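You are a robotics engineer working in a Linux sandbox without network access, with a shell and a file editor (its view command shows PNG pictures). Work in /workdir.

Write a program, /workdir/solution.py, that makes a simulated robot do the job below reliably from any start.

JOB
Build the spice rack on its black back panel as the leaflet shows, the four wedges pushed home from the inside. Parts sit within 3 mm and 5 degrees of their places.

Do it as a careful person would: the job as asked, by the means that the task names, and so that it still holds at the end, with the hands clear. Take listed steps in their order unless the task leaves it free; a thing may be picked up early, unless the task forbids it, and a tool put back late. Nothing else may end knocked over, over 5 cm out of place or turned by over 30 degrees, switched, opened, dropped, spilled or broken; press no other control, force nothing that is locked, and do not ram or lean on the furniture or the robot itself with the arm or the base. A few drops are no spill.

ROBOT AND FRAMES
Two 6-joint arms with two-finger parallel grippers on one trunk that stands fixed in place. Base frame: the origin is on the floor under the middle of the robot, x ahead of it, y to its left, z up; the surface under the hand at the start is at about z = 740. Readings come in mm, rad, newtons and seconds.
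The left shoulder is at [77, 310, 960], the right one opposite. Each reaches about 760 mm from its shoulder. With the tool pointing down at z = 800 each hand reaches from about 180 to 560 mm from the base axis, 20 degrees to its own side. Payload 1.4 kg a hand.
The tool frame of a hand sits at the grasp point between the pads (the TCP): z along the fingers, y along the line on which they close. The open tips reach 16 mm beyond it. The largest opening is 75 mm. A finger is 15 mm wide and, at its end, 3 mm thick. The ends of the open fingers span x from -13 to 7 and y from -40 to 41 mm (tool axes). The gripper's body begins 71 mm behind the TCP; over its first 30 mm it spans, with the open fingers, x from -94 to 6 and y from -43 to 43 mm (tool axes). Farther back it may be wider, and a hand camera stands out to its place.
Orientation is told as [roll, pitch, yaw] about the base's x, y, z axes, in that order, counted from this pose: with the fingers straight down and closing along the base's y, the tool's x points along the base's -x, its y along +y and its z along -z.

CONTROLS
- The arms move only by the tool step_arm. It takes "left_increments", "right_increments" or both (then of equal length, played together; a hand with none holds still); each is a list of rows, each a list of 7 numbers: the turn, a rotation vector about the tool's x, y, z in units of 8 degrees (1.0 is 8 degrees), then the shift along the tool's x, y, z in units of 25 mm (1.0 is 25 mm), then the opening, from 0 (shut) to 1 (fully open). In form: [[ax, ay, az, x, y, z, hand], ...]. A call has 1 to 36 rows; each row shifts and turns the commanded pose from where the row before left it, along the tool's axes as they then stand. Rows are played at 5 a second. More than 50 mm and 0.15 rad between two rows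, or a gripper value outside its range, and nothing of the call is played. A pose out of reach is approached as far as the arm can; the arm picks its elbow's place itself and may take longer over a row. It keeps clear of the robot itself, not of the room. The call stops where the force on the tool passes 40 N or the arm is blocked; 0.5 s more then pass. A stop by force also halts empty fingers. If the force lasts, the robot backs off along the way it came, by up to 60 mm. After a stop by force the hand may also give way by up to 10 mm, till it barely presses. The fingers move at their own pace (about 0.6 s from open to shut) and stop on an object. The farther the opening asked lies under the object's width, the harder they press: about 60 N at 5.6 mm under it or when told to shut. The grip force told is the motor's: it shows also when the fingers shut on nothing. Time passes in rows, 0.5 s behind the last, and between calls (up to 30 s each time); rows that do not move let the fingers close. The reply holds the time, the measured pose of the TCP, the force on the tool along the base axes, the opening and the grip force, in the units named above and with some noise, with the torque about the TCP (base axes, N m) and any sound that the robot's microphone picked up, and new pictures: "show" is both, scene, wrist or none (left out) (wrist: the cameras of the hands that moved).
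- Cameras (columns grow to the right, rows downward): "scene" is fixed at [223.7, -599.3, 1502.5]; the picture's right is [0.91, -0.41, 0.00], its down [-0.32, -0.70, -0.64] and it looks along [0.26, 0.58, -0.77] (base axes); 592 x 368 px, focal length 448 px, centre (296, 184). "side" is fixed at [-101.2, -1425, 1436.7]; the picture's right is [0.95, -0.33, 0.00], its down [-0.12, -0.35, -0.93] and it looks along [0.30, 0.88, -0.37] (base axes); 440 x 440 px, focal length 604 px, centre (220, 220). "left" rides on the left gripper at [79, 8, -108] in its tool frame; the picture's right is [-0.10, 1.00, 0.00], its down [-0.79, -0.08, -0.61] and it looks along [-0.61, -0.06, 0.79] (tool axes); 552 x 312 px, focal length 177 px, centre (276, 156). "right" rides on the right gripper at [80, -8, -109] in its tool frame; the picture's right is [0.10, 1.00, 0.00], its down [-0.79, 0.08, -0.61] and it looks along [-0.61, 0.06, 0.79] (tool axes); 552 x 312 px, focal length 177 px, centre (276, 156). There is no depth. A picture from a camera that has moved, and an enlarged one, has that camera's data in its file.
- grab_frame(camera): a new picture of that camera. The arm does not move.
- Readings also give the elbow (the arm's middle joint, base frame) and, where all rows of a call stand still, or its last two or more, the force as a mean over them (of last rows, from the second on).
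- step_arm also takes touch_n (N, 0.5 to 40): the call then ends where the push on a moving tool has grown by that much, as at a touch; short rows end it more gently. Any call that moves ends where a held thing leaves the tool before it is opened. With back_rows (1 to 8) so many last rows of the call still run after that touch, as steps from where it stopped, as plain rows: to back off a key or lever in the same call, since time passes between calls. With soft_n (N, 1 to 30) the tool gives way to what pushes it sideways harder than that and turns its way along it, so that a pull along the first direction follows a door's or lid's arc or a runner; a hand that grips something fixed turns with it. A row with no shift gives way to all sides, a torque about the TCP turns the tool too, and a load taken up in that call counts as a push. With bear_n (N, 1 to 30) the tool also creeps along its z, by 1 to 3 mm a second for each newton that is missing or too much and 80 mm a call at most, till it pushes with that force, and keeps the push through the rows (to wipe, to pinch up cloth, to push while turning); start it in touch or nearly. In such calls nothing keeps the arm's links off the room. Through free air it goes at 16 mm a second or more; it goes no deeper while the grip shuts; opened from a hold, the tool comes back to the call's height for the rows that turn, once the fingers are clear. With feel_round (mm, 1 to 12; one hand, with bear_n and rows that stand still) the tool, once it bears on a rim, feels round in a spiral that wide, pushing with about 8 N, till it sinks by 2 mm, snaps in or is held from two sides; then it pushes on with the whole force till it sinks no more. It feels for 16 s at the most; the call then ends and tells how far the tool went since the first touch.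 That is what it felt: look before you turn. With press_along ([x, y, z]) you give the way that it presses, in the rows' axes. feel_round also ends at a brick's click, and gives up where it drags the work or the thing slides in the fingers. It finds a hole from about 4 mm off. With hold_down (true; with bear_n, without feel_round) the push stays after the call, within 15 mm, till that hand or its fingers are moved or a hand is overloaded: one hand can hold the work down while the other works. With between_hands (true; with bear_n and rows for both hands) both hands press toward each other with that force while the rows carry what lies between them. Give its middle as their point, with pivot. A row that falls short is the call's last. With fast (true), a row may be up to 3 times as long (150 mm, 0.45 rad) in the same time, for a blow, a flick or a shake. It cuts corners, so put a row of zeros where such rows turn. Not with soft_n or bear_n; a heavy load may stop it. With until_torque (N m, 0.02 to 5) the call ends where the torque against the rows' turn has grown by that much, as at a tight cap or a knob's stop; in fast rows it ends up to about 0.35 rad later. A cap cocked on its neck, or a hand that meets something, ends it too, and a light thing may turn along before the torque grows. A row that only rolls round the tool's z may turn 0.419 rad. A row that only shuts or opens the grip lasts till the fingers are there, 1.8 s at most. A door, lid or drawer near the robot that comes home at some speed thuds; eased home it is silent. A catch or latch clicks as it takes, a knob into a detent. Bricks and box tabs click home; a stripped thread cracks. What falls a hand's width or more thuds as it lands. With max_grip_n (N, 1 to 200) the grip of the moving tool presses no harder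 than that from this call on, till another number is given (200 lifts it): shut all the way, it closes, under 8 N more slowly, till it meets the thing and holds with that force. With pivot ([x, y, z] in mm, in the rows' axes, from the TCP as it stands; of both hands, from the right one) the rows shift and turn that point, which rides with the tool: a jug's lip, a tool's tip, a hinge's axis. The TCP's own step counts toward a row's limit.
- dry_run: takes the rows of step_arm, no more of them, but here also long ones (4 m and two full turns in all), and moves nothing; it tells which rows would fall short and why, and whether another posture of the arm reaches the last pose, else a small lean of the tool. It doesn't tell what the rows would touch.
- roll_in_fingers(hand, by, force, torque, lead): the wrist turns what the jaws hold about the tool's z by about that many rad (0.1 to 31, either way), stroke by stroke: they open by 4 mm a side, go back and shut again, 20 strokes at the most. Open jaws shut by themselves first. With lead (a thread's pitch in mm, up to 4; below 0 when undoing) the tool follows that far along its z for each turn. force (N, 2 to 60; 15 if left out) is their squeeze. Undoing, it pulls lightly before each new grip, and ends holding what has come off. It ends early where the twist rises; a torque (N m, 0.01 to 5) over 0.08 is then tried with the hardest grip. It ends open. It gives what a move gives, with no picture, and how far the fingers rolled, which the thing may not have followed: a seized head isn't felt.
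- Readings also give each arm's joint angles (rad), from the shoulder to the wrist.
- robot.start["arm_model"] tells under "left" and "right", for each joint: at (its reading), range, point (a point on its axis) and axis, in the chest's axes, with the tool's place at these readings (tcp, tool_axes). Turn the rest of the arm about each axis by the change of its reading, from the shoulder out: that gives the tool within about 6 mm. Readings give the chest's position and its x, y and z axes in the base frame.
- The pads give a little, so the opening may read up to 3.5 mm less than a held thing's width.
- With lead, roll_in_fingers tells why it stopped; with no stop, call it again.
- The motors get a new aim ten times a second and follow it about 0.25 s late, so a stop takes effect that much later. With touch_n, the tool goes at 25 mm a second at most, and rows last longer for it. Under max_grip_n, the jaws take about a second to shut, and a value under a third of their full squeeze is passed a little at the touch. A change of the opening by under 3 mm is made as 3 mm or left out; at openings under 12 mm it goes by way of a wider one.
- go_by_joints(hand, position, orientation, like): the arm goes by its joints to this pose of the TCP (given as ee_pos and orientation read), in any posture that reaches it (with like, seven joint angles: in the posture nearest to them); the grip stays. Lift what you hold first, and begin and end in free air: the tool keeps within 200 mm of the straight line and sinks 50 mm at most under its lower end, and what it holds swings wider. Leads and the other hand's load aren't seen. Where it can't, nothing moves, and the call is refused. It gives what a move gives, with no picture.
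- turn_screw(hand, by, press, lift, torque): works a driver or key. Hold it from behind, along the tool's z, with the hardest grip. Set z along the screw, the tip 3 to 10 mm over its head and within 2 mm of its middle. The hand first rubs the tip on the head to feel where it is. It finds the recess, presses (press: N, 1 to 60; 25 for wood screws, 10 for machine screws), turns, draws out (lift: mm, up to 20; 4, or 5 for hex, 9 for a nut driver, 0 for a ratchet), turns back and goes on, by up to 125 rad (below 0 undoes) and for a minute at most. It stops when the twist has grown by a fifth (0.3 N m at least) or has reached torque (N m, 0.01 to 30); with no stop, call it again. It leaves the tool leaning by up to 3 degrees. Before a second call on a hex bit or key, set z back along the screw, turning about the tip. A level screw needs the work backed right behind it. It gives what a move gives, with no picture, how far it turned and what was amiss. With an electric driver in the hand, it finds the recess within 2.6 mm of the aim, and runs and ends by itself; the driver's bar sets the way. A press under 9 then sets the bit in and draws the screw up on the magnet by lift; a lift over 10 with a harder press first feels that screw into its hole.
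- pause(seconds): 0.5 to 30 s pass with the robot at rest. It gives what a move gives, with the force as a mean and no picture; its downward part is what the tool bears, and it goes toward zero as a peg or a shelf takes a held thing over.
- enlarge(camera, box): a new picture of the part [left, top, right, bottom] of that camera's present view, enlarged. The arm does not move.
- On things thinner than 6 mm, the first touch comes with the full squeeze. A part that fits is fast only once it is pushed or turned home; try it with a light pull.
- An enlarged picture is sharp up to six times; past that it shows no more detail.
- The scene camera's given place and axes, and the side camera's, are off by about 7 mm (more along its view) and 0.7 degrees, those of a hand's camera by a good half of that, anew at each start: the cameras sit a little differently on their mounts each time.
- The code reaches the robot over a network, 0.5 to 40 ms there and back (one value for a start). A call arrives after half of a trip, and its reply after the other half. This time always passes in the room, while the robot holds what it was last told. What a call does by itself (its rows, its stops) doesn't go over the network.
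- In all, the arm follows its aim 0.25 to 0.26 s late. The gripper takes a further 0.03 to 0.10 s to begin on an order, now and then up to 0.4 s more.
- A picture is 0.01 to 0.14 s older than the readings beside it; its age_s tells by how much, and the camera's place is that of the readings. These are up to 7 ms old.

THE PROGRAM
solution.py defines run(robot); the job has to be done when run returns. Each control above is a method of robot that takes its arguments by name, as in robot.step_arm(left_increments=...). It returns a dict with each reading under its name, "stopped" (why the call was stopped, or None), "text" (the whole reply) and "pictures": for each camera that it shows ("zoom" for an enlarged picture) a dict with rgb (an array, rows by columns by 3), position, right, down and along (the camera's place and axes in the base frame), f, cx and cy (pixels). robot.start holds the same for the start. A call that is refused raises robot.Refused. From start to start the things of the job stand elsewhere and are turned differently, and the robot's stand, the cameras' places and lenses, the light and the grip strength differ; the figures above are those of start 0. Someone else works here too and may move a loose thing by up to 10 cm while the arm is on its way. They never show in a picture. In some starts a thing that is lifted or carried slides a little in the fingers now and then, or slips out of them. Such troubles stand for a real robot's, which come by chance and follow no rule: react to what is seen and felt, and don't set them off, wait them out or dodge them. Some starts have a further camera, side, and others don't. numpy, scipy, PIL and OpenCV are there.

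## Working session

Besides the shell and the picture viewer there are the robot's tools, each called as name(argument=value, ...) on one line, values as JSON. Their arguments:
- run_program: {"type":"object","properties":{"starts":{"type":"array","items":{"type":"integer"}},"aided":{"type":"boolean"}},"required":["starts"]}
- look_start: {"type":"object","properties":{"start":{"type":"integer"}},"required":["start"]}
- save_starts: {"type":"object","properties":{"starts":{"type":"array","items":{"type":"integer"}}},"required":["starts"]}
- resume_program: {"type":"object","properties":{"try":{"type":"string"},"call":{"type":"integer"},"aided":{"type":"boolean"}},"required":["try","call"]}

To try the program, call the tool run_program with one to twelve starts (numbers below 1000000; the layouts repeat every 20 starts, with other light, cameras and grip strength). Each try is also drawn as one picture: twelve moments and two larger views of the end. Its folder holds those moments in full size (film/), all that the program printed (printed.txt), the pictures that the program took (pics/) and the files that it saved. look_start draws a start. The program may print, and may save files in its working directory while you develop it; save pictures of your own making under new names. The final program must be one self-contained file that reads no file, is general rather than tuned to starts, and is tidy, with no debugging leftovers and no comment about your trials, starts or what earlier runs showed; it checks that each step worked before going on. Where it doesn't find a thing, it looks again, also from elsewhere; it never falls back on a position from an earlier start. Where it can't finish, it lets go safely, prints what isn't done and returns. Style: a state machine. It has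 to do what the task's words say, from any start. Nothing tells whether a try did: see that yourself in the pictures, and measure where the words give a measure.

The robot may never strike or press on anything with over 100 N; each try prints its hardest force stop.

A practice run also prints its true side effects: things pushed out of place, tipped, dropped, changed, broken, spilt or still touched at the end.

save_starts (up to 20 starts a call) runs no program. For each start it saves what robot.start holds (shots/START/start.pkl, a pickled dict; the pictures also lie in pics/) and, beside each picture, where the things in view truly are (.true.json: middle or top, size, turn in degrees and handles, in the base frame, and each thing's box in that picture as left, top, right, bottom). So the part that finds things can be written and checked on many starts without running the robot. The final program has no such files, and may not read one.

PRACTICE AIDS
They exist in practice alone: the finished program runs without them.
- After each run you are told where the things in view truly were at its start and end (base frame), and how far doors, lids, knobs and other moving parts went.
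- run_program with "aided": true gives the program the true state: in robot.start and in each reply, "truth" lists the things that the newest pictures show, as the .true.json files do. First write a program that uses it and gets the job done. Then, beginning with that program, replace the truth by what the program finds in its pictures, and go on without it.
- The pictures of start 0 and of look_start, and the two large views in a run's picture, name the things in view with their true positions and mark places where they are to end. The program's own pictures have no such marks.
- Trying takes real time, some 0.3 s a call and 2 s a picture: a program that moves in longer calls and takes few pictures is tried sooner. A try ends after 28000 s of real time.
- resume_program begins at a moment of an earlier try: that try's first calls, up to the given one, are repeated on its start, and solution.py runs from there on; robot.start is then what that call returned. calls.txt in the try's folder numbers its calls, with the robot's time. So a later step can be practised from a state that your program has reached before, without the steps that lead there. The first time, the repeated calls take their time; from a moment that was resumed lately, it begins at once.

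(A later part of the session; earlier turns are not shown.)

run_program(starts=[208,209,210,211,212,213,214,215,216,217,218,219])

```text
start 208: the program ran to its end; ended at 1035 s after 1152 calls; force stops 0; side effects: none; picture: runs/047_start208/film.png
truly, at the start (base frame, mm): spice rack back middle [519.0, -20.0, 746.0], turned -87.0 degrees; birch side panel middle [500.0, 210.0, 795.0], turned 0.0 degrees; white shelf strip middle [500.0, -215.0, 776.0], turned 0.0 degrees; oak guard rail middle [362.0, 146.0, 744.0], turned -88.0 degrees; walnut wedge middle [297.0, 280.0, 751.0], turned -127.0 degrees; walnut wedge middle [657.0, 348.0, 751.0], turned 94.0 degrees; birch side panel middle [500.0, 155.0, 795.0], turned 0.0 degrees; white shelf strip middle [500.0, -270.0, 776.0], turned 0.0 degrees; oak guard rail middle [299.0, -182.0, 744.0], turned -88.0 degrees; walnut wedge middle [502.0, -362.0, 751.0], turned -11.0 degrees; walnut wedge middle [482.0, -427.0, 751.0], turned 142.0 degrees; black divider middle [500.0, 265.0, 776.0], turned 0.0 degrees; blue plug middle [297.0, -521.0, 747.0], turned 0.0 degrees; blue plug middle [342.0, -521.0, 747.0], turned 0.0 degrees; green plug middle [382.0, -521.0, 747.0], turned 0.0 degrees
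truly, at the end (base frame, mm): spice rack back middle [408.0, -34.0, 746.0], turned -91.0 degrees; birch side panel middle [409.0, 67.0, 790.0], turned -1.0 degrees; white shelf strip middle [423.0, -33.0, 782.0], turned 89.0 degrees; oak guard rail middle [465.0, -34.0, 816.0], turned 89.0 degrees; walnut wedge middle [376.0, 67.0, 832.0], turned 89.0 degrees; walnut wedge middle [467.0, 66.0, 832.0], turned 89.0 degrees; birch side panel middle [406.0, -133.0, 790.0], turned -1.0 degrees; white shelf strip middle [333.0, -32.0, 782.0], turned 89.0 degrees; oak guard rail middle [375.0, -33.0, 816.0], turned -91.0 degrees; walnut wedge middle [374.0, -133.0, 832.0], turned -90.0 degrees; walnut wedge middle [464.0, -134.0, 832.0], turned -90.0 degrees; black divider middle [378.0, -33.0, 782.0], turned -1.0 degrees; green rocker switch middle [360.0, 510.0, 760.0], turned -90.0 degrees; blue plug middle [297.0, -521.0, 747.0], turned 0.0 degrees; blue plug middle [342.0, -521.0, 747.0], turned 0.0 degrees; green plug middle [382.0, -521.0, 747.0], turned 0.0 degrees
The spice rack is built.

start 209: the program ran to its end; ended at 922 s after 971 calls; force stops 0; side effects: none; picture: runs/047_start209/film.png
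truly, at the start (base frame, mm): spice rack back middle [524.0, -26.0, 746.0], turned -91.0 degrees; birch side panel middle [500.0, 210.0, 795.0], turned 0.0 degrees; white shelf strip middle [500.0, -215.0, 776.0], turned 0.0 degrees; oak guard rail middle [331.0, 78.0, 744.0], turned -82.0 degrees; walnut wedge middle [408.0, 336.0, 751.0], turned -141.0 degrees; walnut wedge middle [675.0, 216.0, 751.0], turned -42.0 degrees; birch side panel middle [500.0, 155.0, 795.0], turned 0.0 degrees; white shelf strip middle [500.0, -270.0, 776.0], turned 0.0 degrees; oak guard rail middle [334.0, -193.0, 744.0], turned -85.0 degrees; walnut wedge middle [616.0, -366.0, 751.0], turned 86.0 degrees; walnut wedge middle [440.0, -343.0, 751.0], turned 156.0 degrees; black divider middle [500.0, 265.0, 776.0], turned 0.0 degrees; green rocker switch middle [360.0, 510.0, 760.0], turned -90.0 degrees; white rocker switch middle [440.0, 510.0, 760.0], turned -90.0 degrees; clear fuse cover middle [335.0, 630.0, 752.0], turned -90.0 degrees; yellow rocker switch middle [520.0, 510.0, 760.0], turned -90.0 degrees
truly, at the end (base frame, mm): spice rack back middle [414.0, -16.0, 746.0], turned -86.0 degrees; birch side panel middle [408.0, 83.0, 790.0], turned 4.0 degrees; white shelf strip middle [429.0, -16.0, 782.0], turned 94.0 degrees; oak guard rail middle [382.0, -18.0, 816.0], turned -86.0 degrees; walnut wedge middle [376.0, 81.0, 832.0], turned 94.0 degrees; walnut wedge middle [478.0, -113.0, 832.0], turned -86.0 degrees; birch side panel middle [420.0, -116.0, 790.0], turned 4.0 degrees; white shelf strip middle [340.0, -21.0, 782.0], turned 94.0 degrees; oak guard rail middle [472.0, -12.0, 816.0], turned -86.0 degrees; walnut wedge middle [466.0, 88.0, 832.0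], turned 94.0 degrees; walnut wedge middle [388.0, -119.0, 832.0], turned -86.0 degrees; black divider middle [384.0, -18.0, 782.0], turned 4.0 degrees; green rocker switch middle [360.0, 510.0, 760.0], turned -90.0 degrees; blue plug middle [297.0, -521.0, 747.0], turned 0.0 degrees; blue plug middle [342.0, -521.0, 747.0], turned 0.0 degrees; green plug middle [382.0, -521.0, 747.0], turned 0.0 degrees
The spice rack is built.

start 210: the program ran to its end; ended at 838 s after 865 calls; force stops 0; side effects: none; picture: runs/047_start210/film.png
truly, at the start (base frame, mm): spice rack back middle [382.0, -19.0, 746.0], turned -89.0 degrees; birch side panel middle [400.0, 210.0, 795.0], turned 0.0 degrees; white shelf strip middle [400.0, -215.0, 776.0], turned 0.0 degrees; oak guard rail middle [226.0, 82.0, 744.0], turned -95.0 degrees; walnut wedge middle [501.0, 310.0, 751.0], turned -164.0 degrees; walnut wedge middle [210.0, 279.0, 751.0], turned 101.0 degrees; birch side panel middle [400.0, 155.0, 795.0], turned 0.0 degrees; white shelf strip middle [400.0, -270.0, 776.0], turned 0.0 degrees; oak guard rail middle [218.0, -194.0, 744.0], turned -96.0 degrees; walnut wedge middle [317.0, -353.0, 751.0], turned 88.0 degrees; walnut wedge middle [519.0, -359.0, 751.0], turned -128.0 degrees; black divider middle [400.0, 265.0, 776.0], turned 0.0 degrees; green plug middle [327.0, -521.0, 747.0], turned 0.0 degrees; leaflet middle [643.0, 41.0, 873.0], turned -92.0 degrees; green plug middle [282.0, -521.0, 747.0], turned 0.0 degrees; blue plug middle [242.0, -521.0, 747.0], turned 0.0 degrees
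truly, at the end (base frame, mm): spice rack back middle [382.0, -18.0, 746.0], turned -89.0 degrees; birch side panel middle [381.0, 82.0, 790.0], turned 1.0 degrees; white shelf strip middle [397.0, -18.0, 782.0], turned 91.0 degrees; oak guard rail middle [440.0, -17.0, 816.0], turned -89.0 degrees; walnut wedge middle [439.0, 83.0, 832.0], turned 91.0 degrees; walnut wedge middle [349.0, 82.0, 832.0], turned 91.0 degrees; birch side panel middle [384.0, -118.0, 790.0], turned 1.0 degrees; white shelf strip middle [307.0, -19.0, 782.0], turned 91.0 degrees; oak guard rail middle [350.0, -19.0, 816.0], turned -89.0 degrees; walnut wedge middle [352.0, -119.0, 832.0], turned -89.0 degrees; walnut wedge middle [441.0, -118.0, 832.0], turned -89.0 degrees; black divider middle [352.0, -19.0, 782.0], turned 1.0 degrees; green rocker switch middle [260.0, 510.0, 760.0], turned -90.0 degrees; white rocker switch middle [340.0, 510.0, 760.0], turned -90.0 degrees; green plug middle [282.0, -521.0, 747.0], turned 0.0 degrees; green plug middle [327.0, -521.0, 747.0], turned 0.0 degrees
The spice rack is built.

start 211: the program ran to its end; ended at 1031 s after 1101 calls; force stops 0; side effects: none; picture: runs/047_start211/film.png
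truly, at the start (base frame, mm): spice rack back middle [539.0, -89.0, 746.0], turned -88.0 degrees; birch side panel middle [500.0, 160.0, 795.0], turned 0.0 degrees; white shelf strip middle [500.0, -265.0, 776.0], turned 0.0 degrees; oak guard rail middle [317.0, 42.0, 744.0], turned 101.0 degrees; walnut wedge middle [337.0, 268.0, 751.0], turned 64.0 degrees; walnut wedge middle [443.0, 277.0, 751.0], turned 47.0 degrees; birch side panel middle [500.0, 105.0, 795.0], turned 0.0 degrees; white shelf strip middle [500.0, -320.0, 776.0], turned 0.0 degrees; oak guard rail middle [306.0, -230.0, 744.0], turned -95.0 degrees; walnut wedge middle [461.0, -393.0, 751.0], turned 119.0 degrees; walnut wedge middle [581.0, -406.0, 751.0], turned 99.0 degrees; black divider middle [500.0, 215.0, 776.0], turned 0.0 degrees; blue plug middle [342.0, -571.0, 747.0], turned 0.0 degrees; blue plug middle [297.0, -571.0, 747.0], turned 0.0 degrees; green plug middle [382.0, -571.0, 747.0], turned 0.0 degrees; green rocker switch middle [360.0, 460.0, 760.0], turned -90.0 degrees
truly, at the end (base frame, mm): spice rack back middle [371.0, -78.0, 746.0], turned -89.0 degrees; birch side panel middle [369.0, 22.0, 790.0], turned 1.0 degrees; white shelf strip middle [386.0, -77.0, 782.0], turned 91.0 degrees; oak guard rail middle [429.0, -77.0, 816.0], turned -89.0 degrees; walnut wedge middle [337.0, 21.0, 832.0], turned 91.0 degrees; walnut wedge middle [432.0, -178.0, 832.0], turned -89.0 degrees; birch side panel middle [373.0, -178.0, 790.0], turned 1.0 degrees; white shelf strip middle [296.0, -80.0, 782.0], turned 91.0 degrees; oak guard rail middle [339.0, -79.0, 816.0], turned -89.0 degrees; walnut wedge middle [342.0, -179.0, 832.0], turned -89.0 degrees; walnut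 wedge middle [427.0, 24.0, 832.0], turned 91.0 degrees; black divider middle [341.0, -79.0, 782.0], turned 1.0 degrees; green rocker switch middle [360.0, 460.0, 760.0], turned -90.0 degrees; white rocker switch middle [440.0, 460.0, 760.0], turned -90.0 degrees; blue plug middle [297.0, -571.0, 747.0], turned 0.0 degrees; blue plug middle [342.0, -571.0, 747.0], turned 0.0 degrees
Setback: the left arm was stopped: stopped in row 4 (left hand): the held thing left the tool; the commanded pose is now the measured one
The spice rack is built.

start 212: the program ran to its end; ended at 1165 s after 562 calls; force stops 0; side effects: none; picture: runs/047_start212/film.png
truly, at the start (base frame, mm): spice rack back middle [505.0, -33.0, 746.0], turned -80.0 degrees; birch side panel middle [500.0, 210.0, 795.0], turned 0.0 degrees; white shelf strip middle [500.0, -215.0, 776.0], turned 0.0 degrees; oak guard rail middle [329.0, 101.0, 744.0], turned -93.0 degrees; walnut wedge middle [471.0, 355.0, 751.0], turned -161.0 degrees; walnut wedge middle [597.0, 260.0, 751.0], turned -40.0 degrees; birch side panel middle [500.0, 155.0, 795.0], turned 0.0 degrees; white shelf strip middle [500.0, -270.0, 776.0], turned 0.0 degrees; oak guard rail middle [319.0, -214.0, 744.0], turned -79.0 degrees; walnut wedge middle [396.0, -394.0, 751.0], turned -58.0 degrees; walnut wedge middle [518.0, -390.0, 751.0], turned 108.0 degrees; black divider middle [500.0, 265.0, 776.0], turned 0.0 degrees; blue plug middle [342.0, -521.0, 747.0], turned 0.0 degrees; green plug middle [382.0, -521.0, 747.0], turned 0.0 degrees; blue plug middle [297.0, -521.0, 747.0], turned 0.0 degrees; green plug middle [427.0, -521.0, 747.0], turned 0.0 degrees
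truly, at the end (base frame, mm): spice rack back middle [505.0, -33.0, 746.0], turned -80.0 degrees; birch side panel middle [500.0, 210.0, 795.0], turned 0.0 degrees; white shelf strip middle [500.0, -215.0, 776.0], turned 0.0 degrees; oak guard rail middle [329.0, 101.0, 744.0], turned -93.0 degrees; walnut wedge middle [471.0, 355.0, 751.0], turned -161.0 degrees; walnut wedge middle [597.0, 260.0, 751.0], turned -40.0 degrees; birch side panel middle [500.0, 155.0, 795.0], turned 0.0 degrees; white shelf strip middle [500.0, -270.0, 776.0], turned 0.0 degrees; oak guard rail middle [325.0, -341.0, 744.0], turned -75.0 degrees; walnut wedge middle [396.0, -394.0, 751.0], turned -58.0 degrees; walnut wedge middle [518.0, -390.0, 751.0], turned 108.0 degrees; black divider middle [500.0, 265.0, 776.0], turned 0.0 degrees; green rocker switch middle [360.0, 510.0, 760.0], turned -90.0 degrees; blue plug middle [297.0, -521.0, 747.0], turned 0.0 degrees; blue plug middle [342.0, -521.0, 747.0], turned 0.0 degrees; green plug middle [382.0, -521.0, 747.0], turned 0.0 degrees
Setback: a side panel cannot be found
Setback: no side panel is in sight and in reach
Setback: no side panel is in sight and in reach
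Setback: no side panel is in sight and in reach
Setback: no side panel is in sight and in reach
Setback: no side panel is in sight and in reach
Setback: no side panel is in sight and in reach
Setback: no side panel is in sight and in reach
Setback: no side panel is in sight and in reach
Setback: no side panel is in sight and in reach
Setback: no side panel is in sight and in reach
Setback: no side panel is in sight and in reach
Setback: no side panel is in sight and in reach
Setback: no side panel is in sight and in reach
Setback: no side panel is in sight and in reach
Not done: 2 x side panel, 2 x shelf, 1 x divider, 2 x rail, 4 x wedge

start 213: the program ran to its end; ended at 910 s after 945 calls; force stops 0; side effects: none; picture: runs/047_start213/film.png
truly, at the start (base frame, mm): spice rack back middle [542.0, -24.0, 746.0], turned -93.0 degrees; birch side panel middle [500.0, 210.0, 795.0], turned 0.0 degrees; white shelf strip middle [500.0, -215.0, 776.0], turned 0.0 degrees; oak guard rail middle [335.0, 208.0, 744.0], turned -99.0 degrees; walnut wedge middle [505.0, 336.0, 751.0], turned 36.0 degrees; walnut wedge middle [671.0, 273.0, 751.0], turned -49.0 degrees; birch side panel middle [500.0, 155.0, 795.0], turned 0.0 degrees; white shelf strip middle [500.0, -270.0, 776.0], turned 0.0 degrees; oak guard rail middle [332.0, -284.0, 744.0], turned 85.0 degrees; walnut wedge middle [437.0, -329.0, 751.0], turned -19.0 degrees; walnut wedge middle [382.0, -117.0, 751.0], turned 147.0 degrees; black divider middle [500.0, 265.0, 776.0], turned 0.0 degrees; green rocker switch middle [360.0, 510.0, 760.0], turned -90.0 degrees; clear fuse cover middle [335.0, 630.0, 752.0], turned -90.0 degrees; white rocker switch middle [440.0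, 510.0, 760.0], turned -90.0 degrees; yellow rocker switch middle [520.0, 510.0, 760.0], turned -90.0 degrees
truly, at the end (base frame, mm): spice rack back middle [409.0, -47.0, 746.0], turned -95.0 degrees; birch side panel middle [418.0, 53.0, 790.0], turned -5.0 degrees; white shelf strip middle [424.0, -48.0, 782.0], turned 85.0 degrees; oak guard rail middle [467.0, -52.0, 816.0], turned -95.0 degrees; walnut wedge middle [386.0, 56.0, 832.0], turned 85.0 degrees; walnut wedge middle [476.0, 48.0, 832.0], turned 85.0 degrees; birch side panel middle [401.0, -146.0, 790.0], turned -5.0 degrees; white shelf strip middle [335.0, -40.0, 782.0], turned 85.0 degrees; oak guard rail middle [377.0, -44.0, 816.0], turned 85.0 degrees; walnut wedge middle [458.0, -152.0, 832.0], turned -95.0 degrees; walnut wedge middle [369.0, -145.0, 832.0], turned -95.0 degrees; black divider middle [379.0, -44.0, 782.0], turned -5.0 degrees; green rocker switch middle [360.0, 510.0, 760.0], turned -90.0 degrees; blue plug middle [297.0, -521.0, 747.0], turned 0.0 degrees; blue plug middle [342.0, -521.0, 747.0], turned 0.0 degrees; green plug middle [382.0, -521.0, 747.0], turned 0.0 degrees
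The spice rack is built.

start 214: the program ran to its end; ended at 1263 s after 643 calls; force stops 0; side effects: none; picture: runs/047_start214/film.png
truly, at the start (base frame, mm): spice rack back middle [479.0, -37.0, 746.0], turned -94.0 degrees; birch side panel middle [450.0, 210.0, 795.0], turned 0.0 degrees; white shelf strip middle [450.0, -215.0, 776.0], turned 0.0 degrees; oak guard rail middle [291.0, 88.0, 744.0], turned 92.0 degrees; walnut wedge middle [641.0, 319.0, 751.0], turned 134.0 degrees; walnut wedge middle [322.0, 354.0, 751.0], turned 131.0 degrees; birch side panel middle [450.0, 155.0, 795.0], turned 0.0 degrees; white shelf strip middle [450.0, -270.0, 776.0], turned 0.0 degrees; oak guard rail middle [260.0, -291.0, 744.0], turned -84.0 degrees; walnut wedge middle [270.0, -120.0, 751.0], turned 42.0 degrees; walnut wedge middle [344.0, -322.0, 751.0], turned -32.0 degrees; black divider middle [450.0, 265.0, 776.0], turned 0.0 degrees; white rocker switch middle [390.0, 510.0, 760.0], turned -90.0 degrees; green rocker switch middle [310.0, 510.0, 760.0], turned -90.0 degrees; yellow rocker switch middle [470.0, 510.0, 760.0], turned -90.0 degrees; leaflet middle [736.0, 14.0, 873.0], turned -91.0 degrees
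truly, at the end (base frame, mm): spice rack back middle [479.0, -37.0, 746.0], turned -94.0 degrees; birch side panel middle [486.0, 63.0, 790.0], turned -5.0 degrees; white shelf strip middle [450.0, -215.0, 776.0], turned 0.0 degrees; oak guard rail middle [280.0, 181.0, 744.0], turned 75.0 degrees; walnut wedge middle [641.0, 319.0, 751.0], turned 134.0 degrees; walnut wedge middle [322.0, 354.0, 751.0], turned 131.0 degrees; birch side panel middle [450.0, 155.0, 795.0], turned 0.0 degrees; white shelf strip middle [450.0, -270.0, 776.0], turned 0.0 degrees; oak guard rail middle [260.0, -291.0, 744.0], turned -84.0 degrees; walnut wedge middle [270.0, -120.0, 751.0], turned 42.0 degrees; walnut wedge middle [344.0, -322.0, 751.0], turned -32.0 degrees; black divider middle [450.0, 265.0, 776.0], turned 0.0 degrees; green rocker switch middle [310.0, 510.0, 760.0], turned -90.0 degrees; white rocker switch middle [390.0, 510.0, 760.0], turned -90.0 degrees; blue plug middle [292.0, -521.0, 747.0], turned 0.0 degrees; green plug middle [332.0, -521.0, 747.0], turned 0.0 degrees
Setback: a rail cannot be found
Setback: no side panel is in sight and in reach
Setback: no side panel is in sight and in reach
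Setback: no side panel is in sight and in reach
Setback: no side panel is in sight and in reach
Setback: no side panel is in sight and in reach
Setback: no side panel is in sight and in reach
Setback: no side panel is in sight and in reach
Setback: no side panel is in sight and in reach
Setback: no side panel is in sight and in reach
Setback: no side panel is in sight and in reach
Setback: no side panel is in sight and in reach
Setback: no side panel is in sight and in reach
Setback: no side panel is in sight and in reach
Setback: no side panel is in sight and in reach
Not done: 1 x side panel, 2 x shelf, 1 x divider, 2 x rail, 4 x wedge

start 215: the program ran to its end; ended at 828 s after 882 calls; force stops 0; side effects: none; picture: runs/047_start215/film.png
truly, at the start (base frame, mm): spice rack back middle [510.0, -17.0, 746.0], turned -105.0 degrees; birch side panel middle [500.0, 210.0, 795.0], turned 0.0 degrees; white shelf strip middle [500.0, -215.0, 776.0], turned 0.0 degrees; oak guard rail middle [274.0, 209.0, 744.0], turned -93.0 degrees; walnut wedge middle [354.0, 236.0, 751.0], turned -6.0 degrees; walnut wedge middle [360.0, 186.0, 751.0], turned -155.0 degrees; birch side panel middle [500.0, 155.0, 795.0], turned 0.0 degrees; white shelf strip middle [500.0, -270.0, 776.0], turned 0.0 degrees; oak guard rail middle [345.0, -180.0, 744.0], turned -90.0 degrees; walnut wedge middle [298.0, -239.0, 751.0], turned 70.0 degrees; walnut wedge middle [584.0, -418.0, 751.0], turned -37.0 degrees; black divider middle [500.0, 265.0, 776.0], turned 0.0 degrees; green rocker switch middle [360.0, 510.0, 760.0], turned -90.0 degrees
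truly, at the end (base frame, mm): spice rack back middle [402.0, -39.0, 746.0], turned -93.0 degrees; birch side panel middle [407.0, 61.0, 790.0], turned -3.0 degrees; white shelf strip middle [327.0, -36.0, 782.0], turned 87.0 degrees; oak guard rail middle [460.0, -41.0, 816.0], turned -93.0 degrees; walnut wedge middle [465.0, 59.0, 832.0], turned 87.0 degrees; walnut wedge middle [375.0, 63.0, 832.0], turned 87.0 degrees; birch side panel middle [397.0, -139.0, 790.0], turned -3.0 degrees; white shelf strip middle [417.0, -40.0, 782.0], turned 87.0 degrees; oak guard rail middle [370.0, -37.0, 816.0], turned -93.0 degrees; walnut wedge middle [365.0, -138.0, 832.0], turned -93.0 degrees; walnut wedge middle [455.0, -142.0, 832.0], turned -93.0 degrees; black divider middle [372.0, -38.0, 782.0], turned -3.0 degrees; green rocker switch middle [360.0, 510.0, 760.0], turned -90.0 degrees; blue plug middle [297.0, -521.0, 747.0], turned 0.0 degrees; blue plug middle [342.0, -521.0, 747.0], turned 0.0 degrees; green plug middle [382.0, -521.0, 747.0], turned 0.0 degrees
The spice rack is built.

start 216: the program ran to its end; ended at 963 s after 1006 calls; force stops 0; side effects: none; picture: runs/047_start216/film.png
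truly, at the start (base frame, mm): spice rack back middle [543.0, -26.0, 746.0], turned -93.0 degrees; birch side panel middle [500.0, 210.0, 795.0], turned 0.0 degrees; white shelf strip middle [500.0, -215.0, 776.0], turned 0.0 degrees; oak guard rail middle [304.0, 103.0, 744.0], turned -91.0 degrees; walnut wedge middle [380.0, 252.0, 751.0], turned -40.0 degrees; walnut wedge middle [333.0, 287.0, 751.0], turned -86.0 degrees; birch side panel middle [500.0, 155.0, 795.0], turned 0.0 degrees; white shelf strip middle [500.0, -270.0, 776.0], turned 0.0 degrees; oak guard rail middle [332.0, -195.0, 744.0], turned -96.0 degrees; walnut wedge middle [495.0, -410.0, 751.0], turned 57.0 degrees; walnut wedge middle [452.0, -333.0, 751.0], turned -70.0 degrees; black divider middle [500.0, 265.0, 776.0], turned 0.0 degrees
truly, at the end (base frame, mm): spice rack back middle [415.0, -38.0, 746.0], turned -92.0 degrees; birch side panel middle [418.0, 61.0, 790.0], turned -2.0 degrees; white shelf strip middle [431.0, -39.0, 782.0], turned 88.0 degrees; oak guard rail middle [383.0, -38.0, 816.0], turned -92.0 degrees; walnut wedge middle [476.0, 60.0, 832.0], turned 88.0 degrees; walnut wedge middle [386.0, 62.0, 832.0], turned 88.0 degrees; birch side panel middle [412.0, -139.0, 790.0], turned -2.0 degrees; white shelf strip middle [341.0, -37.0, 782.0], turned 88.0 degrees; oak guard rail middle [473.0, -40.0, 816.0], turned -92.0 degrees; walnut wedge middle [470.0, -140.0, 832.0], turned -91.0 degrees; walnut wedge middle [380.0, -138.0, 832.0], turned -91.0 degrees; black divider middle [386.0, -38.0, 782.0], turned -2.0 degrees; green rocker switch middle [360.0, 510.0, 760.0], turned -90.0 degrees; blue plug middle [297.0, -521.0, 747.0], turned 0.0 degrees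; blue plug middle [342.0, -521.0, 747.0], turned 0.0 degrees; green plug middle [382.0, -521.0, 747.0], turned 0.0 degrees
The spice rack is built.

start 217: the program ran to its end; ended at 873 s after 959 calls; force stops 0; side effects: none; picture: runs/047_start217/film.png
truly, at the start (base frame, mm): spice rack back middle [489.0, -35.0, 746.0], turned -88.0 degrees; birch side panel middle [450.0, 210.0, 795.0], turned 0.0 degrees; white shelf strip middle [450.0, -215.0, 776.0], turned 0.0 degrees; oak guard rail middle [278.0, 103.0, 744.0], turned 73.0 degrees; walnut wedge middle [302.0, 356.0, 751.0], turned 114.0 degrees; walnut wedge middle [428.0, 334.0, 751.0], turned 162.0 degrees; birch side panel middle [450.0, 155.0, 795.0], turned 0.0 degrees; white shelf strip middle [450.0, -270.0, 776.0], turned 0.0 degrees; oak guard rail middle [260.0, -169.0, 744.0], turned -93.0 degrees; walnut wedge middle [477.0, -420.0, 751.0], turned 70.0 degrees; walnut wedge middle [385.0, -416.0, 751.0], turned -109.0 degrees; black divider middle [450.0, 265.0, 776.0], turned 0.0 degrees; green plug middle [332.0, -521.0, 747.0], turned 0.0 degrees; blue plug middle [292.0, -521.0, 747.0], turned 0.0 degrees; green plug middle [377.0, -521.0, 747.0], turned 0.0 degrees; blue plug middle [247.0, -521.0, 747.0], turned 0.0 degrees
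truly, at the end (base frame, mm): spice rack back middle [413.0, -56.0, 746.0], turned -90.0 degrees; birch side panel middle [413.0, 43.0, 790.0], turned 0.0 degrees; white shelf strip middle [428.0, -57.0, 782.0], turned 90.0 degrees; oak guard rail middle [381.0, -56.0, 816.0], turned 90.0 degrees; walnut wedge middle [471.0, 43.0, 832.0], turned 90.0 degrees; walnut wedge middle [381.0, 43.0, 832.0], turned 90.0 degrees; birch side panel middle [412.0, -157.0, 790.0], turned 0.0 degrees; white shelf strip middle [338.0, -57.0, 782.0], turned 90.0 degrees; oak guard rail middle [471.0, -57.0, 816.0], turned -90.0 degrees; walnut wedge middle [470.0, -158.0, 832.0], turned -90.0 degrees; walnut wedge middle [380.0, -157.0, 832.0], turned -91.0 degrees; black divider middle [383.0, -57.0, 782.0], turned 0.0 degrees; green rocker switch middle [310.0, 510.0, 760.0], turned -90.0 degrees; blue plug middle [292.0, -521.0, 747.0], turned 0.0 degrees; white rocker switch middle [390.0, 510.0, 760.0], turned -90.0 degrees; green plug middle [332.0, -521.0, 747.0], turned 0.0 degrees
Setback: a rail is not where it was
The spice rack is built.

start 218: the program ran to its end; ended at 1012 s after 995 calls; force stops 0; side effects: none; picture: runs/047_start218/film.png
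truly, at the start (base frame, mm): spice rack back middle [509.0, -72.0, 746.0], turned -91.0 degrees; birch side panel middle [500.0, 160.0, 795.0], turned 0.0 degrees; white shelf strip middle [500.0, -265.0, 776.0], turned 0.0 degrees; oak guard rail middle [311.0, 48.0, 744.0], turned -102.0 degrees; walnut wedge middle [678.0, 206.0, 751.0], turned -8.0 degrees; walnut wedge middle [475.0, 281.0, 751.0], turned -76.0 degrees; birch side panel middle [500.0, 105.0, 795.0], turned 0.0 degrees; white shelf strip middle [500.0, -320.0, 776.0], turned 0.0 degrees; oak guard rail middle [321.0, -261.0, 744.0], turned -92.0 degrees; walnut wedge middle [419.0, -420.0, 751.0], turned -159.0 degrees; walnut wedge middle [426.0, -235.0, 751.0], turned 166.0 degrees; black divider middle [500.0, 215.0, 776.0], turned 0.0 degrees; green rocker switch middle [360.0, 460.0, 760.0], turned -90.0 degrees; white rocker switch middle [440.0, 460.0, 760.0], turned -90.0 degrees; clear fuse cover middle [335.0, 580.0, 752.0], turned -90.0 degrees; yellow rocker switch middle [520.0, 460.0, 760.0], turned -90.0 degrees
truly, at the end (base frame, mm): spice rack back middle [392.0, -82.0, 746.0], turned -91.0 degrees; birch side panel middle [394.0, 19.0, 790.0], turned -1.0 degrees; white shelf strip middle [408.0, -81.0, 782.0], turned 89.0 degrees; oak guard rail middle [451.0, -82.0, 816.0], turned 89.0 degrees; walnut wedge middle [452.0, 18.0, 832.0], turned 89.0 degrees; walnut wedge middle [361.0, 20.0, 832.0], turned 89.0 degrees; birch side panel middle [391.0, -181.0, 790.0], turned -1.0 degrees; white shelf strip middle [318.0, -80.0, 782.0], turned 89.0 degrees; oak guard rail middle [361.0, -81.0, 816.0], turned -91.0 degrees; walnut wedge middle [359.0, -182.0, 832.0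], turned -91.0 degrees; walnut wedge middle [449.0, -183.0, 832.0], turned -91.0 degrees; black divider middle [363.0, -81.0, 782.0], turned -1.0 degrees; green rocker switch middle [360.0, 460.0, 760.0], turned -90.0 degrees; white rocker switch middle [440.0, 460.0, 760.0], turned -90.0 degrees; blue plug middle [297.0, -571.0, 747.0], turned 0.0 degrees; clear fuse cover middle [335.0, 580.0, 752.0], turned -90.0 degrees
Setback: a wedge cannot be found
The spice rack is built.

start 219: the program ran to its end; ended at 871 s after 914 calls; force stops 0; side effects: none; picture: runs/047_start219/film.png
truly, at the start (base frame, mm): spice rack back middle [486.0, -11.0, 746.0], turned -91.0 degrees; birch side panel middle [500.0, 210.0, 795.0], turned 0.0 degrees; white shelf strip middle [500.0, -215.0, 776.0], turned 0.0 degrees; oak guard rail middle [338.0, 120.0, 744.0], turned 89.0 degrees; walnut wedge middle [345.0, 278.0, 751.0], turned -7.0 degrees; walnut wedge middle [406.0, 323.0, 751.0], turned -71.0 degrees; birch side panel middle [500.0, 155.0, 795.0], turned 0.0 degrees; white shelf strip middle [500.0, -270.0, 776.0], turned 0.0 degrees; oak guard rail middle [323.0, -168.0, 744.0], turned -92.0 degrees; walnut wedge middle [472.0, -373.0, 751.0], turned 100.0 degrees; walnut wedge middle [522.0, -355.0, 751.0], turned -28.0 degrees; black divider middle [500.0, 265.0, 776.0], turned 0.0 degrees; green plug middle [382.0, -521.0, 747.0], turned 0.0 degrees; blue plug middle [342.0, -521.0, 747.0], turned 0.0 degrees; green plug middle [427.0, -521.0, 747.0], turned 0.0 degrees; blue plug middle [297.0, -521.0, 747.0], turned 0.0 degrees
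truly, at the end (base frame, mm): spice rack back middle [404.0, -33.0, 746.0], turned -91.0 degrees; birch side panel middle [405.0, 66.0, 790.0], turned -1.0 degrees; white shelf strip middle [419.0, -34.0, 782.0], turned 89.0 degrees; oak guard rail middle [461.0, -34.0, 816.0], turned 89.0 degrees; walnut wedge middle [463.0, 66.0, 832.0], turned 89.0 degrees; walnut wedge middle [373.0, 68.0, 832.0], turned 89.0 degrees; birch side panel middle [402.0, -133.0, 790.0], turned -1.0 degrees; white shelf strip middle [329.0, -32.0, 782.0], turned 89.0 degrees; oak guard rail middle [371.0, -33.0, 816.0], turned -91.0 degrees; walnut wedge middle [460.0, -135.0, 832.0], turned -91.0 degrees; walnut wedge middle [370.0, -132.0, 832.0], turned -91.0 degrees; black divider middle [373.0, -33.0, 782.0], turned -1.0 degrees; green rocker switch middle [360.0, 510.0, 760.0], turned -90.0 degrees; blue plug middle [297.0, -521.0, 747.0], turned 0.0 degrees; blue plug middle [342.0, -521.0, 747.0], turned 0.0 degrees; green plug middle [382.0, -521.0, 747.0], turned 0.0 degrees
The spice rack is built.
```

```bash
cd /workdir; cp solution.py fallback_047.py; ls runs/047_start212/pics | head -40 | tr '\n' ' '; cat runs/047_start212/pics/$(ls runs/047_start212/pics | grep json | sed -n 6p); sed -n 1,128p src/f_survey.py; grep -n "def camT" -A4 *.py; python3 - <<'E'
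from PIL import Image
import glob
G=Image.new('RGB',(552*3,312*4))
for j,s in enumerate((212,214)):
    f=[x for x in sorted(glob.glob(f'runs/047_start{s}/pics/*left*.png'))]
    for i,x in enumerate(f[1:7]): G.paste(Image.open(x).convert('RGB'),(i%3*552,(2*j+i//3)*312))
G.save('v/z.png')
E
```

```text
000_left.json 000_left.png 000_right.json 000_right.png 000_scene.json 000_scene.png 000_side.json 000_side.png 001_left.json 001_left.png 002_zoom.json 002_zoom.png 003_right.json 003_right.png 004_zoom.json 004_zoom.png 007_left.json 007_left.png 010_left.json 010_left.png 012_left.json 012_left.png 016_left.json 016_left.png 019_left.json 019_left.png 023_left.json 023_left.png 027_right.json 027_right.png 030_right.json 030_right.png 034_right.json 034_right.png 037_right.json 037_right.png 041_right.json 041_right.png 044_right.json 044_right.png {"position": [242.8, 90.7, 1066.6], "right": [0.1031, 0.9946, -0.01], "down": [0.7867, -0.0754, 0.6127], "along": [0.6087, -0.071, -0.7902], "f": 530.0, "cx": 276.0, "cy": 171.0, "age_s": 0.114}

# ---------------------------------------------------------------- finding things

def ramp(x, low, high):
    return np.clip((x - low) / (high - low), 0, 1)


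def tones(rgb):
    """Log brightness, redness and greenness."""
    red, green, blue = np.moveaxis(np.log(rgb + 15), -1, 0)
    return np.concatenate([colour(rgb), (green - (red + blue) / 2)[..., None]], -1)


def relative_tones(shots, views):
    """For each view, the tones of its pixels less those of the bench, as that camera sees it."""
    middle = np.mgrid[240:640:8, -400:400:8, BENCH_Z:BENCH_Z + 1].reshape(3, -1).T
    for shot, view in zip(shots, views):
        rgb = np.vstack([v.colours_at(middle) for s, v in zip(shots, views) if s.hand is shot.hand])
        blue = rgb[:, 2] - rgb[:, 0]
        yield tones(view.smooth) - np.median(tones(rgb[blue > np.median(blue)]), axis=0)


def cues(light, red, green):
    """From 0 to 1, how much a colour is of each kind; its tones are given relative to the bench's."""
    warm, dark = ramp(red, 0.15, 0.4), ramp(light, -0.4, -0.7) * ramp(red, 0.5, 0.3)
    coloured = ramp(np.abs(green), 0.1, 0.2)
    return {"warm": warm, "dark": dark, "pale": warm * ramp(light, 0, 0.4) * ramp(red, 1.1, 0.85),
            "bench": ramp(np.abs(red), 0.3, 0.15) * ramp(light, -0.9, -0.6) * (1 - coloured),
            "thing": np.max([ramp(red, 0.35, 0.5), ramp(light, -0.7, -1.0), ramp(light, 0.5, 0.8), coloured], axis=0)}


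class Sweep:
    """What several shots agree on, at any height over the bench. What the screens hide is left out."""

    PITCH = BenchMap.PITCH / 2
    CELLS = np.indices(2 * np.array(BenchMap.SHAPE)).transpose(1, 2, 0) * PITCH + BenchMap.CORNER

    def __init__(self, shots, screens=()):
        self.views = [shot.fixed_view() for shot in shots]
        self.cues = [cues(*np.moveaxis(relative, 2, 0)) for relative in relative_tones(shots, self.views)]
        for view in self.views:
            view.hide([apply(t.world, t.board.corners()) for t in screens], 1.5)

    def points(self, height):
        return np.dstack([self.CELLS, np.full(self.CELLS.shape[:2], BENCH_Z + height)])

    def level(self, cue, height):
        """For each cell at this height, from 0 to 1, how surely every view that sees it shows the cue there."""
        sums, origin = np.array([0.3, 0.4]), [*BenchMap.CORNER, BENCH_Z + height, 1]
        for view, shown in zip(self.views, self.cues):
            camera = view.camera.world
            lens = np.array([[view.f, 0, view.centre[0]], [0, view.f, view.centre[1]], [0, 0, 1]])
            warp = lens @ inv(camera)[:3] @ np.c_[[0, self.PITCH, 0, 0], [self.PITCH, 0, 0, 0], origin]
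            votes = (np.dstack([1 - shown[cue], np.ones_like(shown[cue])]) * (1 - view.hidden[..., None])).astype(np.float32)
            votes = cv2.warpPerspective(votes, warp, self.CELLS.shape[1::-1], flags=cv2.INTER_LINEAR | cv2.WARP_INVERSE_MAP)
            squares = ((self.CELLS[:, :1, 0] - camera[0, 3]) ** 2 + (self.CELLS[:1, :, 1] - camera[1, 3]) ** 2
                       + (origin[2] - camera[2, 3]) ** 2) / 450 ** 2
            sums = sums + votes / (1 + squares * squares * squares)[..., None]
        return np.exp(-2.5 * sums[..., 0] / sums[..., 1]).astype(np.float32)

    def section(self, board, T, height):
        """A template of the board's cross-section at a height, set against a ring round it."""
        half = int(max(board.size) / 2 / self.PITCH) + 14
        offsets = (np.indices((2 * half + 1,) * 2).reshape(2, -1).T - half) * self.PITCH
        local = apply(inv(T @ board.plane), np.c_[offsets, np.full(len(offsets), BENCH_Z + height)])
        inside = (np.abs(local) <= board.half).all(1)
        inside[inside] = board.contains(local[inside, :2])
        away = cv2.distanceTransform((~inside).reshape(2 * half + 1, -1).astype(np.uint8), cv2.DIST_L2, 3) * self.PITCH
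        inside, ring = away == 0, (away > 2.5) & (away < 8 + min(board.size[:2]) / 15)
        return (inside / inside.sum() - ring / ring.sum()).astype(np.float32)

    def bare(self):
        """The largest patch of bench that nothing stands on."""
        bare = cv2.morphologyEx((self.level("bench", 0) > 0.45).astype(np.uint8), cv2.MORPH_OPEN, np.ones((5, 5), np.uint8))
        patches = cv2.connectedComponents(bare, connectivity=4)[1]
        return patches == 1 + np.bincount(patches.ravel(), minlength=2)[1:].argmax()

    def behind_front_edge(self):
        return self.CELLS[..., 0] > self.CELLS[(self.bare().sum(1) > 60).argmax(), 0, 0] + 12

    def candidates(self, board, sign, most):
        """The poses where the board shows its sign best, the best first."""
        levels = np.array([self.level(sign.cue, height) for height in sign.heights]) * self.behind_front_edge()
        best, best_yaw = np.full(levels[0].shape, -1.0), np.zeros(levels[0].shape)
        for yaw in sign.yaws:
            score = np.mean([cv2.filter2D(level, -1, self.section(board, rot("z", yaw) @ sign.rest, height))
                             for level, height in zip(levels, sign.heights)], axis=0)
            best, best_yaw = np.maximum(best, score), np.where(score > best, yaw, best_yaw)
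        for _ in range(most):
            cell = np.unravel_index(best.argmax(), best.shape)
            if best[cell] < 0.12:
                break
            yield shift(*self.CELLS[cell]) @ rot("z", best_yaw[cell]) @ sign.rest
            offsets = (self.CELLS - self.CELLS[cell]) @ rot("z", best_yaw[cell])[:2, :2]
            best[(np.abs(offsets) < board.size[:2] * [0.8, 0.5] + 10).all(2)] = -1


class Evidence:
    """How much each pixel of some shots speaks for a board's face or rim, and against the things known to be there.
    It finds a board that has fallen, in whatever attitude."""

    BINS, LOW, STEP = 48, np.array([-2.6, -0.8, -0.4]), np.array([0.08, 0.07, 0.02])
    RARE = 2e-5
    WALNUT_TONES = np.array([-0.8, 1.35, 0.1])
    WALNUT_COVARIANCE = np.array([[0.16, 0.028, 0.012], [0.028, 0.1225, 0.031], [0.012, 0.031, 0.01]])

    def __init__(self, shots, things, board):
        self.board, self.patches, self.views = board, board.patches(), [shot.fixed_view() for shot in shots]
        self.depths, materials = map(np.array, zip(*[self._expect(view, things) for view in self.views]))
        bins = np.array([((relative - self.LOW) / self.STEP).clip(0, self.BINS - 1).astype(int) @ self.BINS ** np.arange(2, -1, -1)
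                         for relative in relative_tones(shots, self.views)])
        near = (self.depths > 0) & (self.depths < 350)
        shares, self.maps = self._colour_shares(bins[near], materials[near]), []
        for shown, expected in zip(bins, materials):
            usual = np.max([cv2.dilate(np.uint8(expected == m), None) * share[shown] for m, share in enumerate(shares)], axis=0)
            self.maps.append(np.log((shares[[board.face, board.rim]][:, shown] + self.RARE) / (usual + self.RARE)).clip(-2, 3))

    @staticmethod
    def _expect(view, things):
        """The depth and the material that each pixel should show; no depth where it is not to be looked at."""
        pixels = np.indices(view.hidden.shape)[::-1, ::2, ::2]
        depth, material = (a.reshape(pixels.shape[1:]).repeat(2, 0).repeat(2, 1)[:view.size[1], :view.size[0]]
                           for a in cast(things, view.camera.world[:3, 3], view.rays(pixels.reshape(2, -1).T + 0.5)))
        return np.pad(np.where(view.hidden, 0, depth)[1:-1, 1:-1], 1), material

    def _colour_shares(self, bins, materials):
        """For each material, the share of its pixels in each bin of colours."""
dev.py:26:def camT(p):
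dev.py-27-    from scipy.spatial.transform import Rotation
dev.py-28-    T=np.eye(4);T[:3,:3]=Rotation.from_matrix(np.c_[p['right'],p['down'],p['along']]).as_matrix();T[:3,3]=p['position'];return T
dev.py-29-def truth_nodes(M,truth):
dev.py-30-    B={'spice rack back':M.BACK,'birch side panel':M.SIDE,'white shelf strip':M.SHELF,'oak guard rail':M.RAIL,'walnut wedge':M.WEDGE,'black divider':M.DIVIDER}
```

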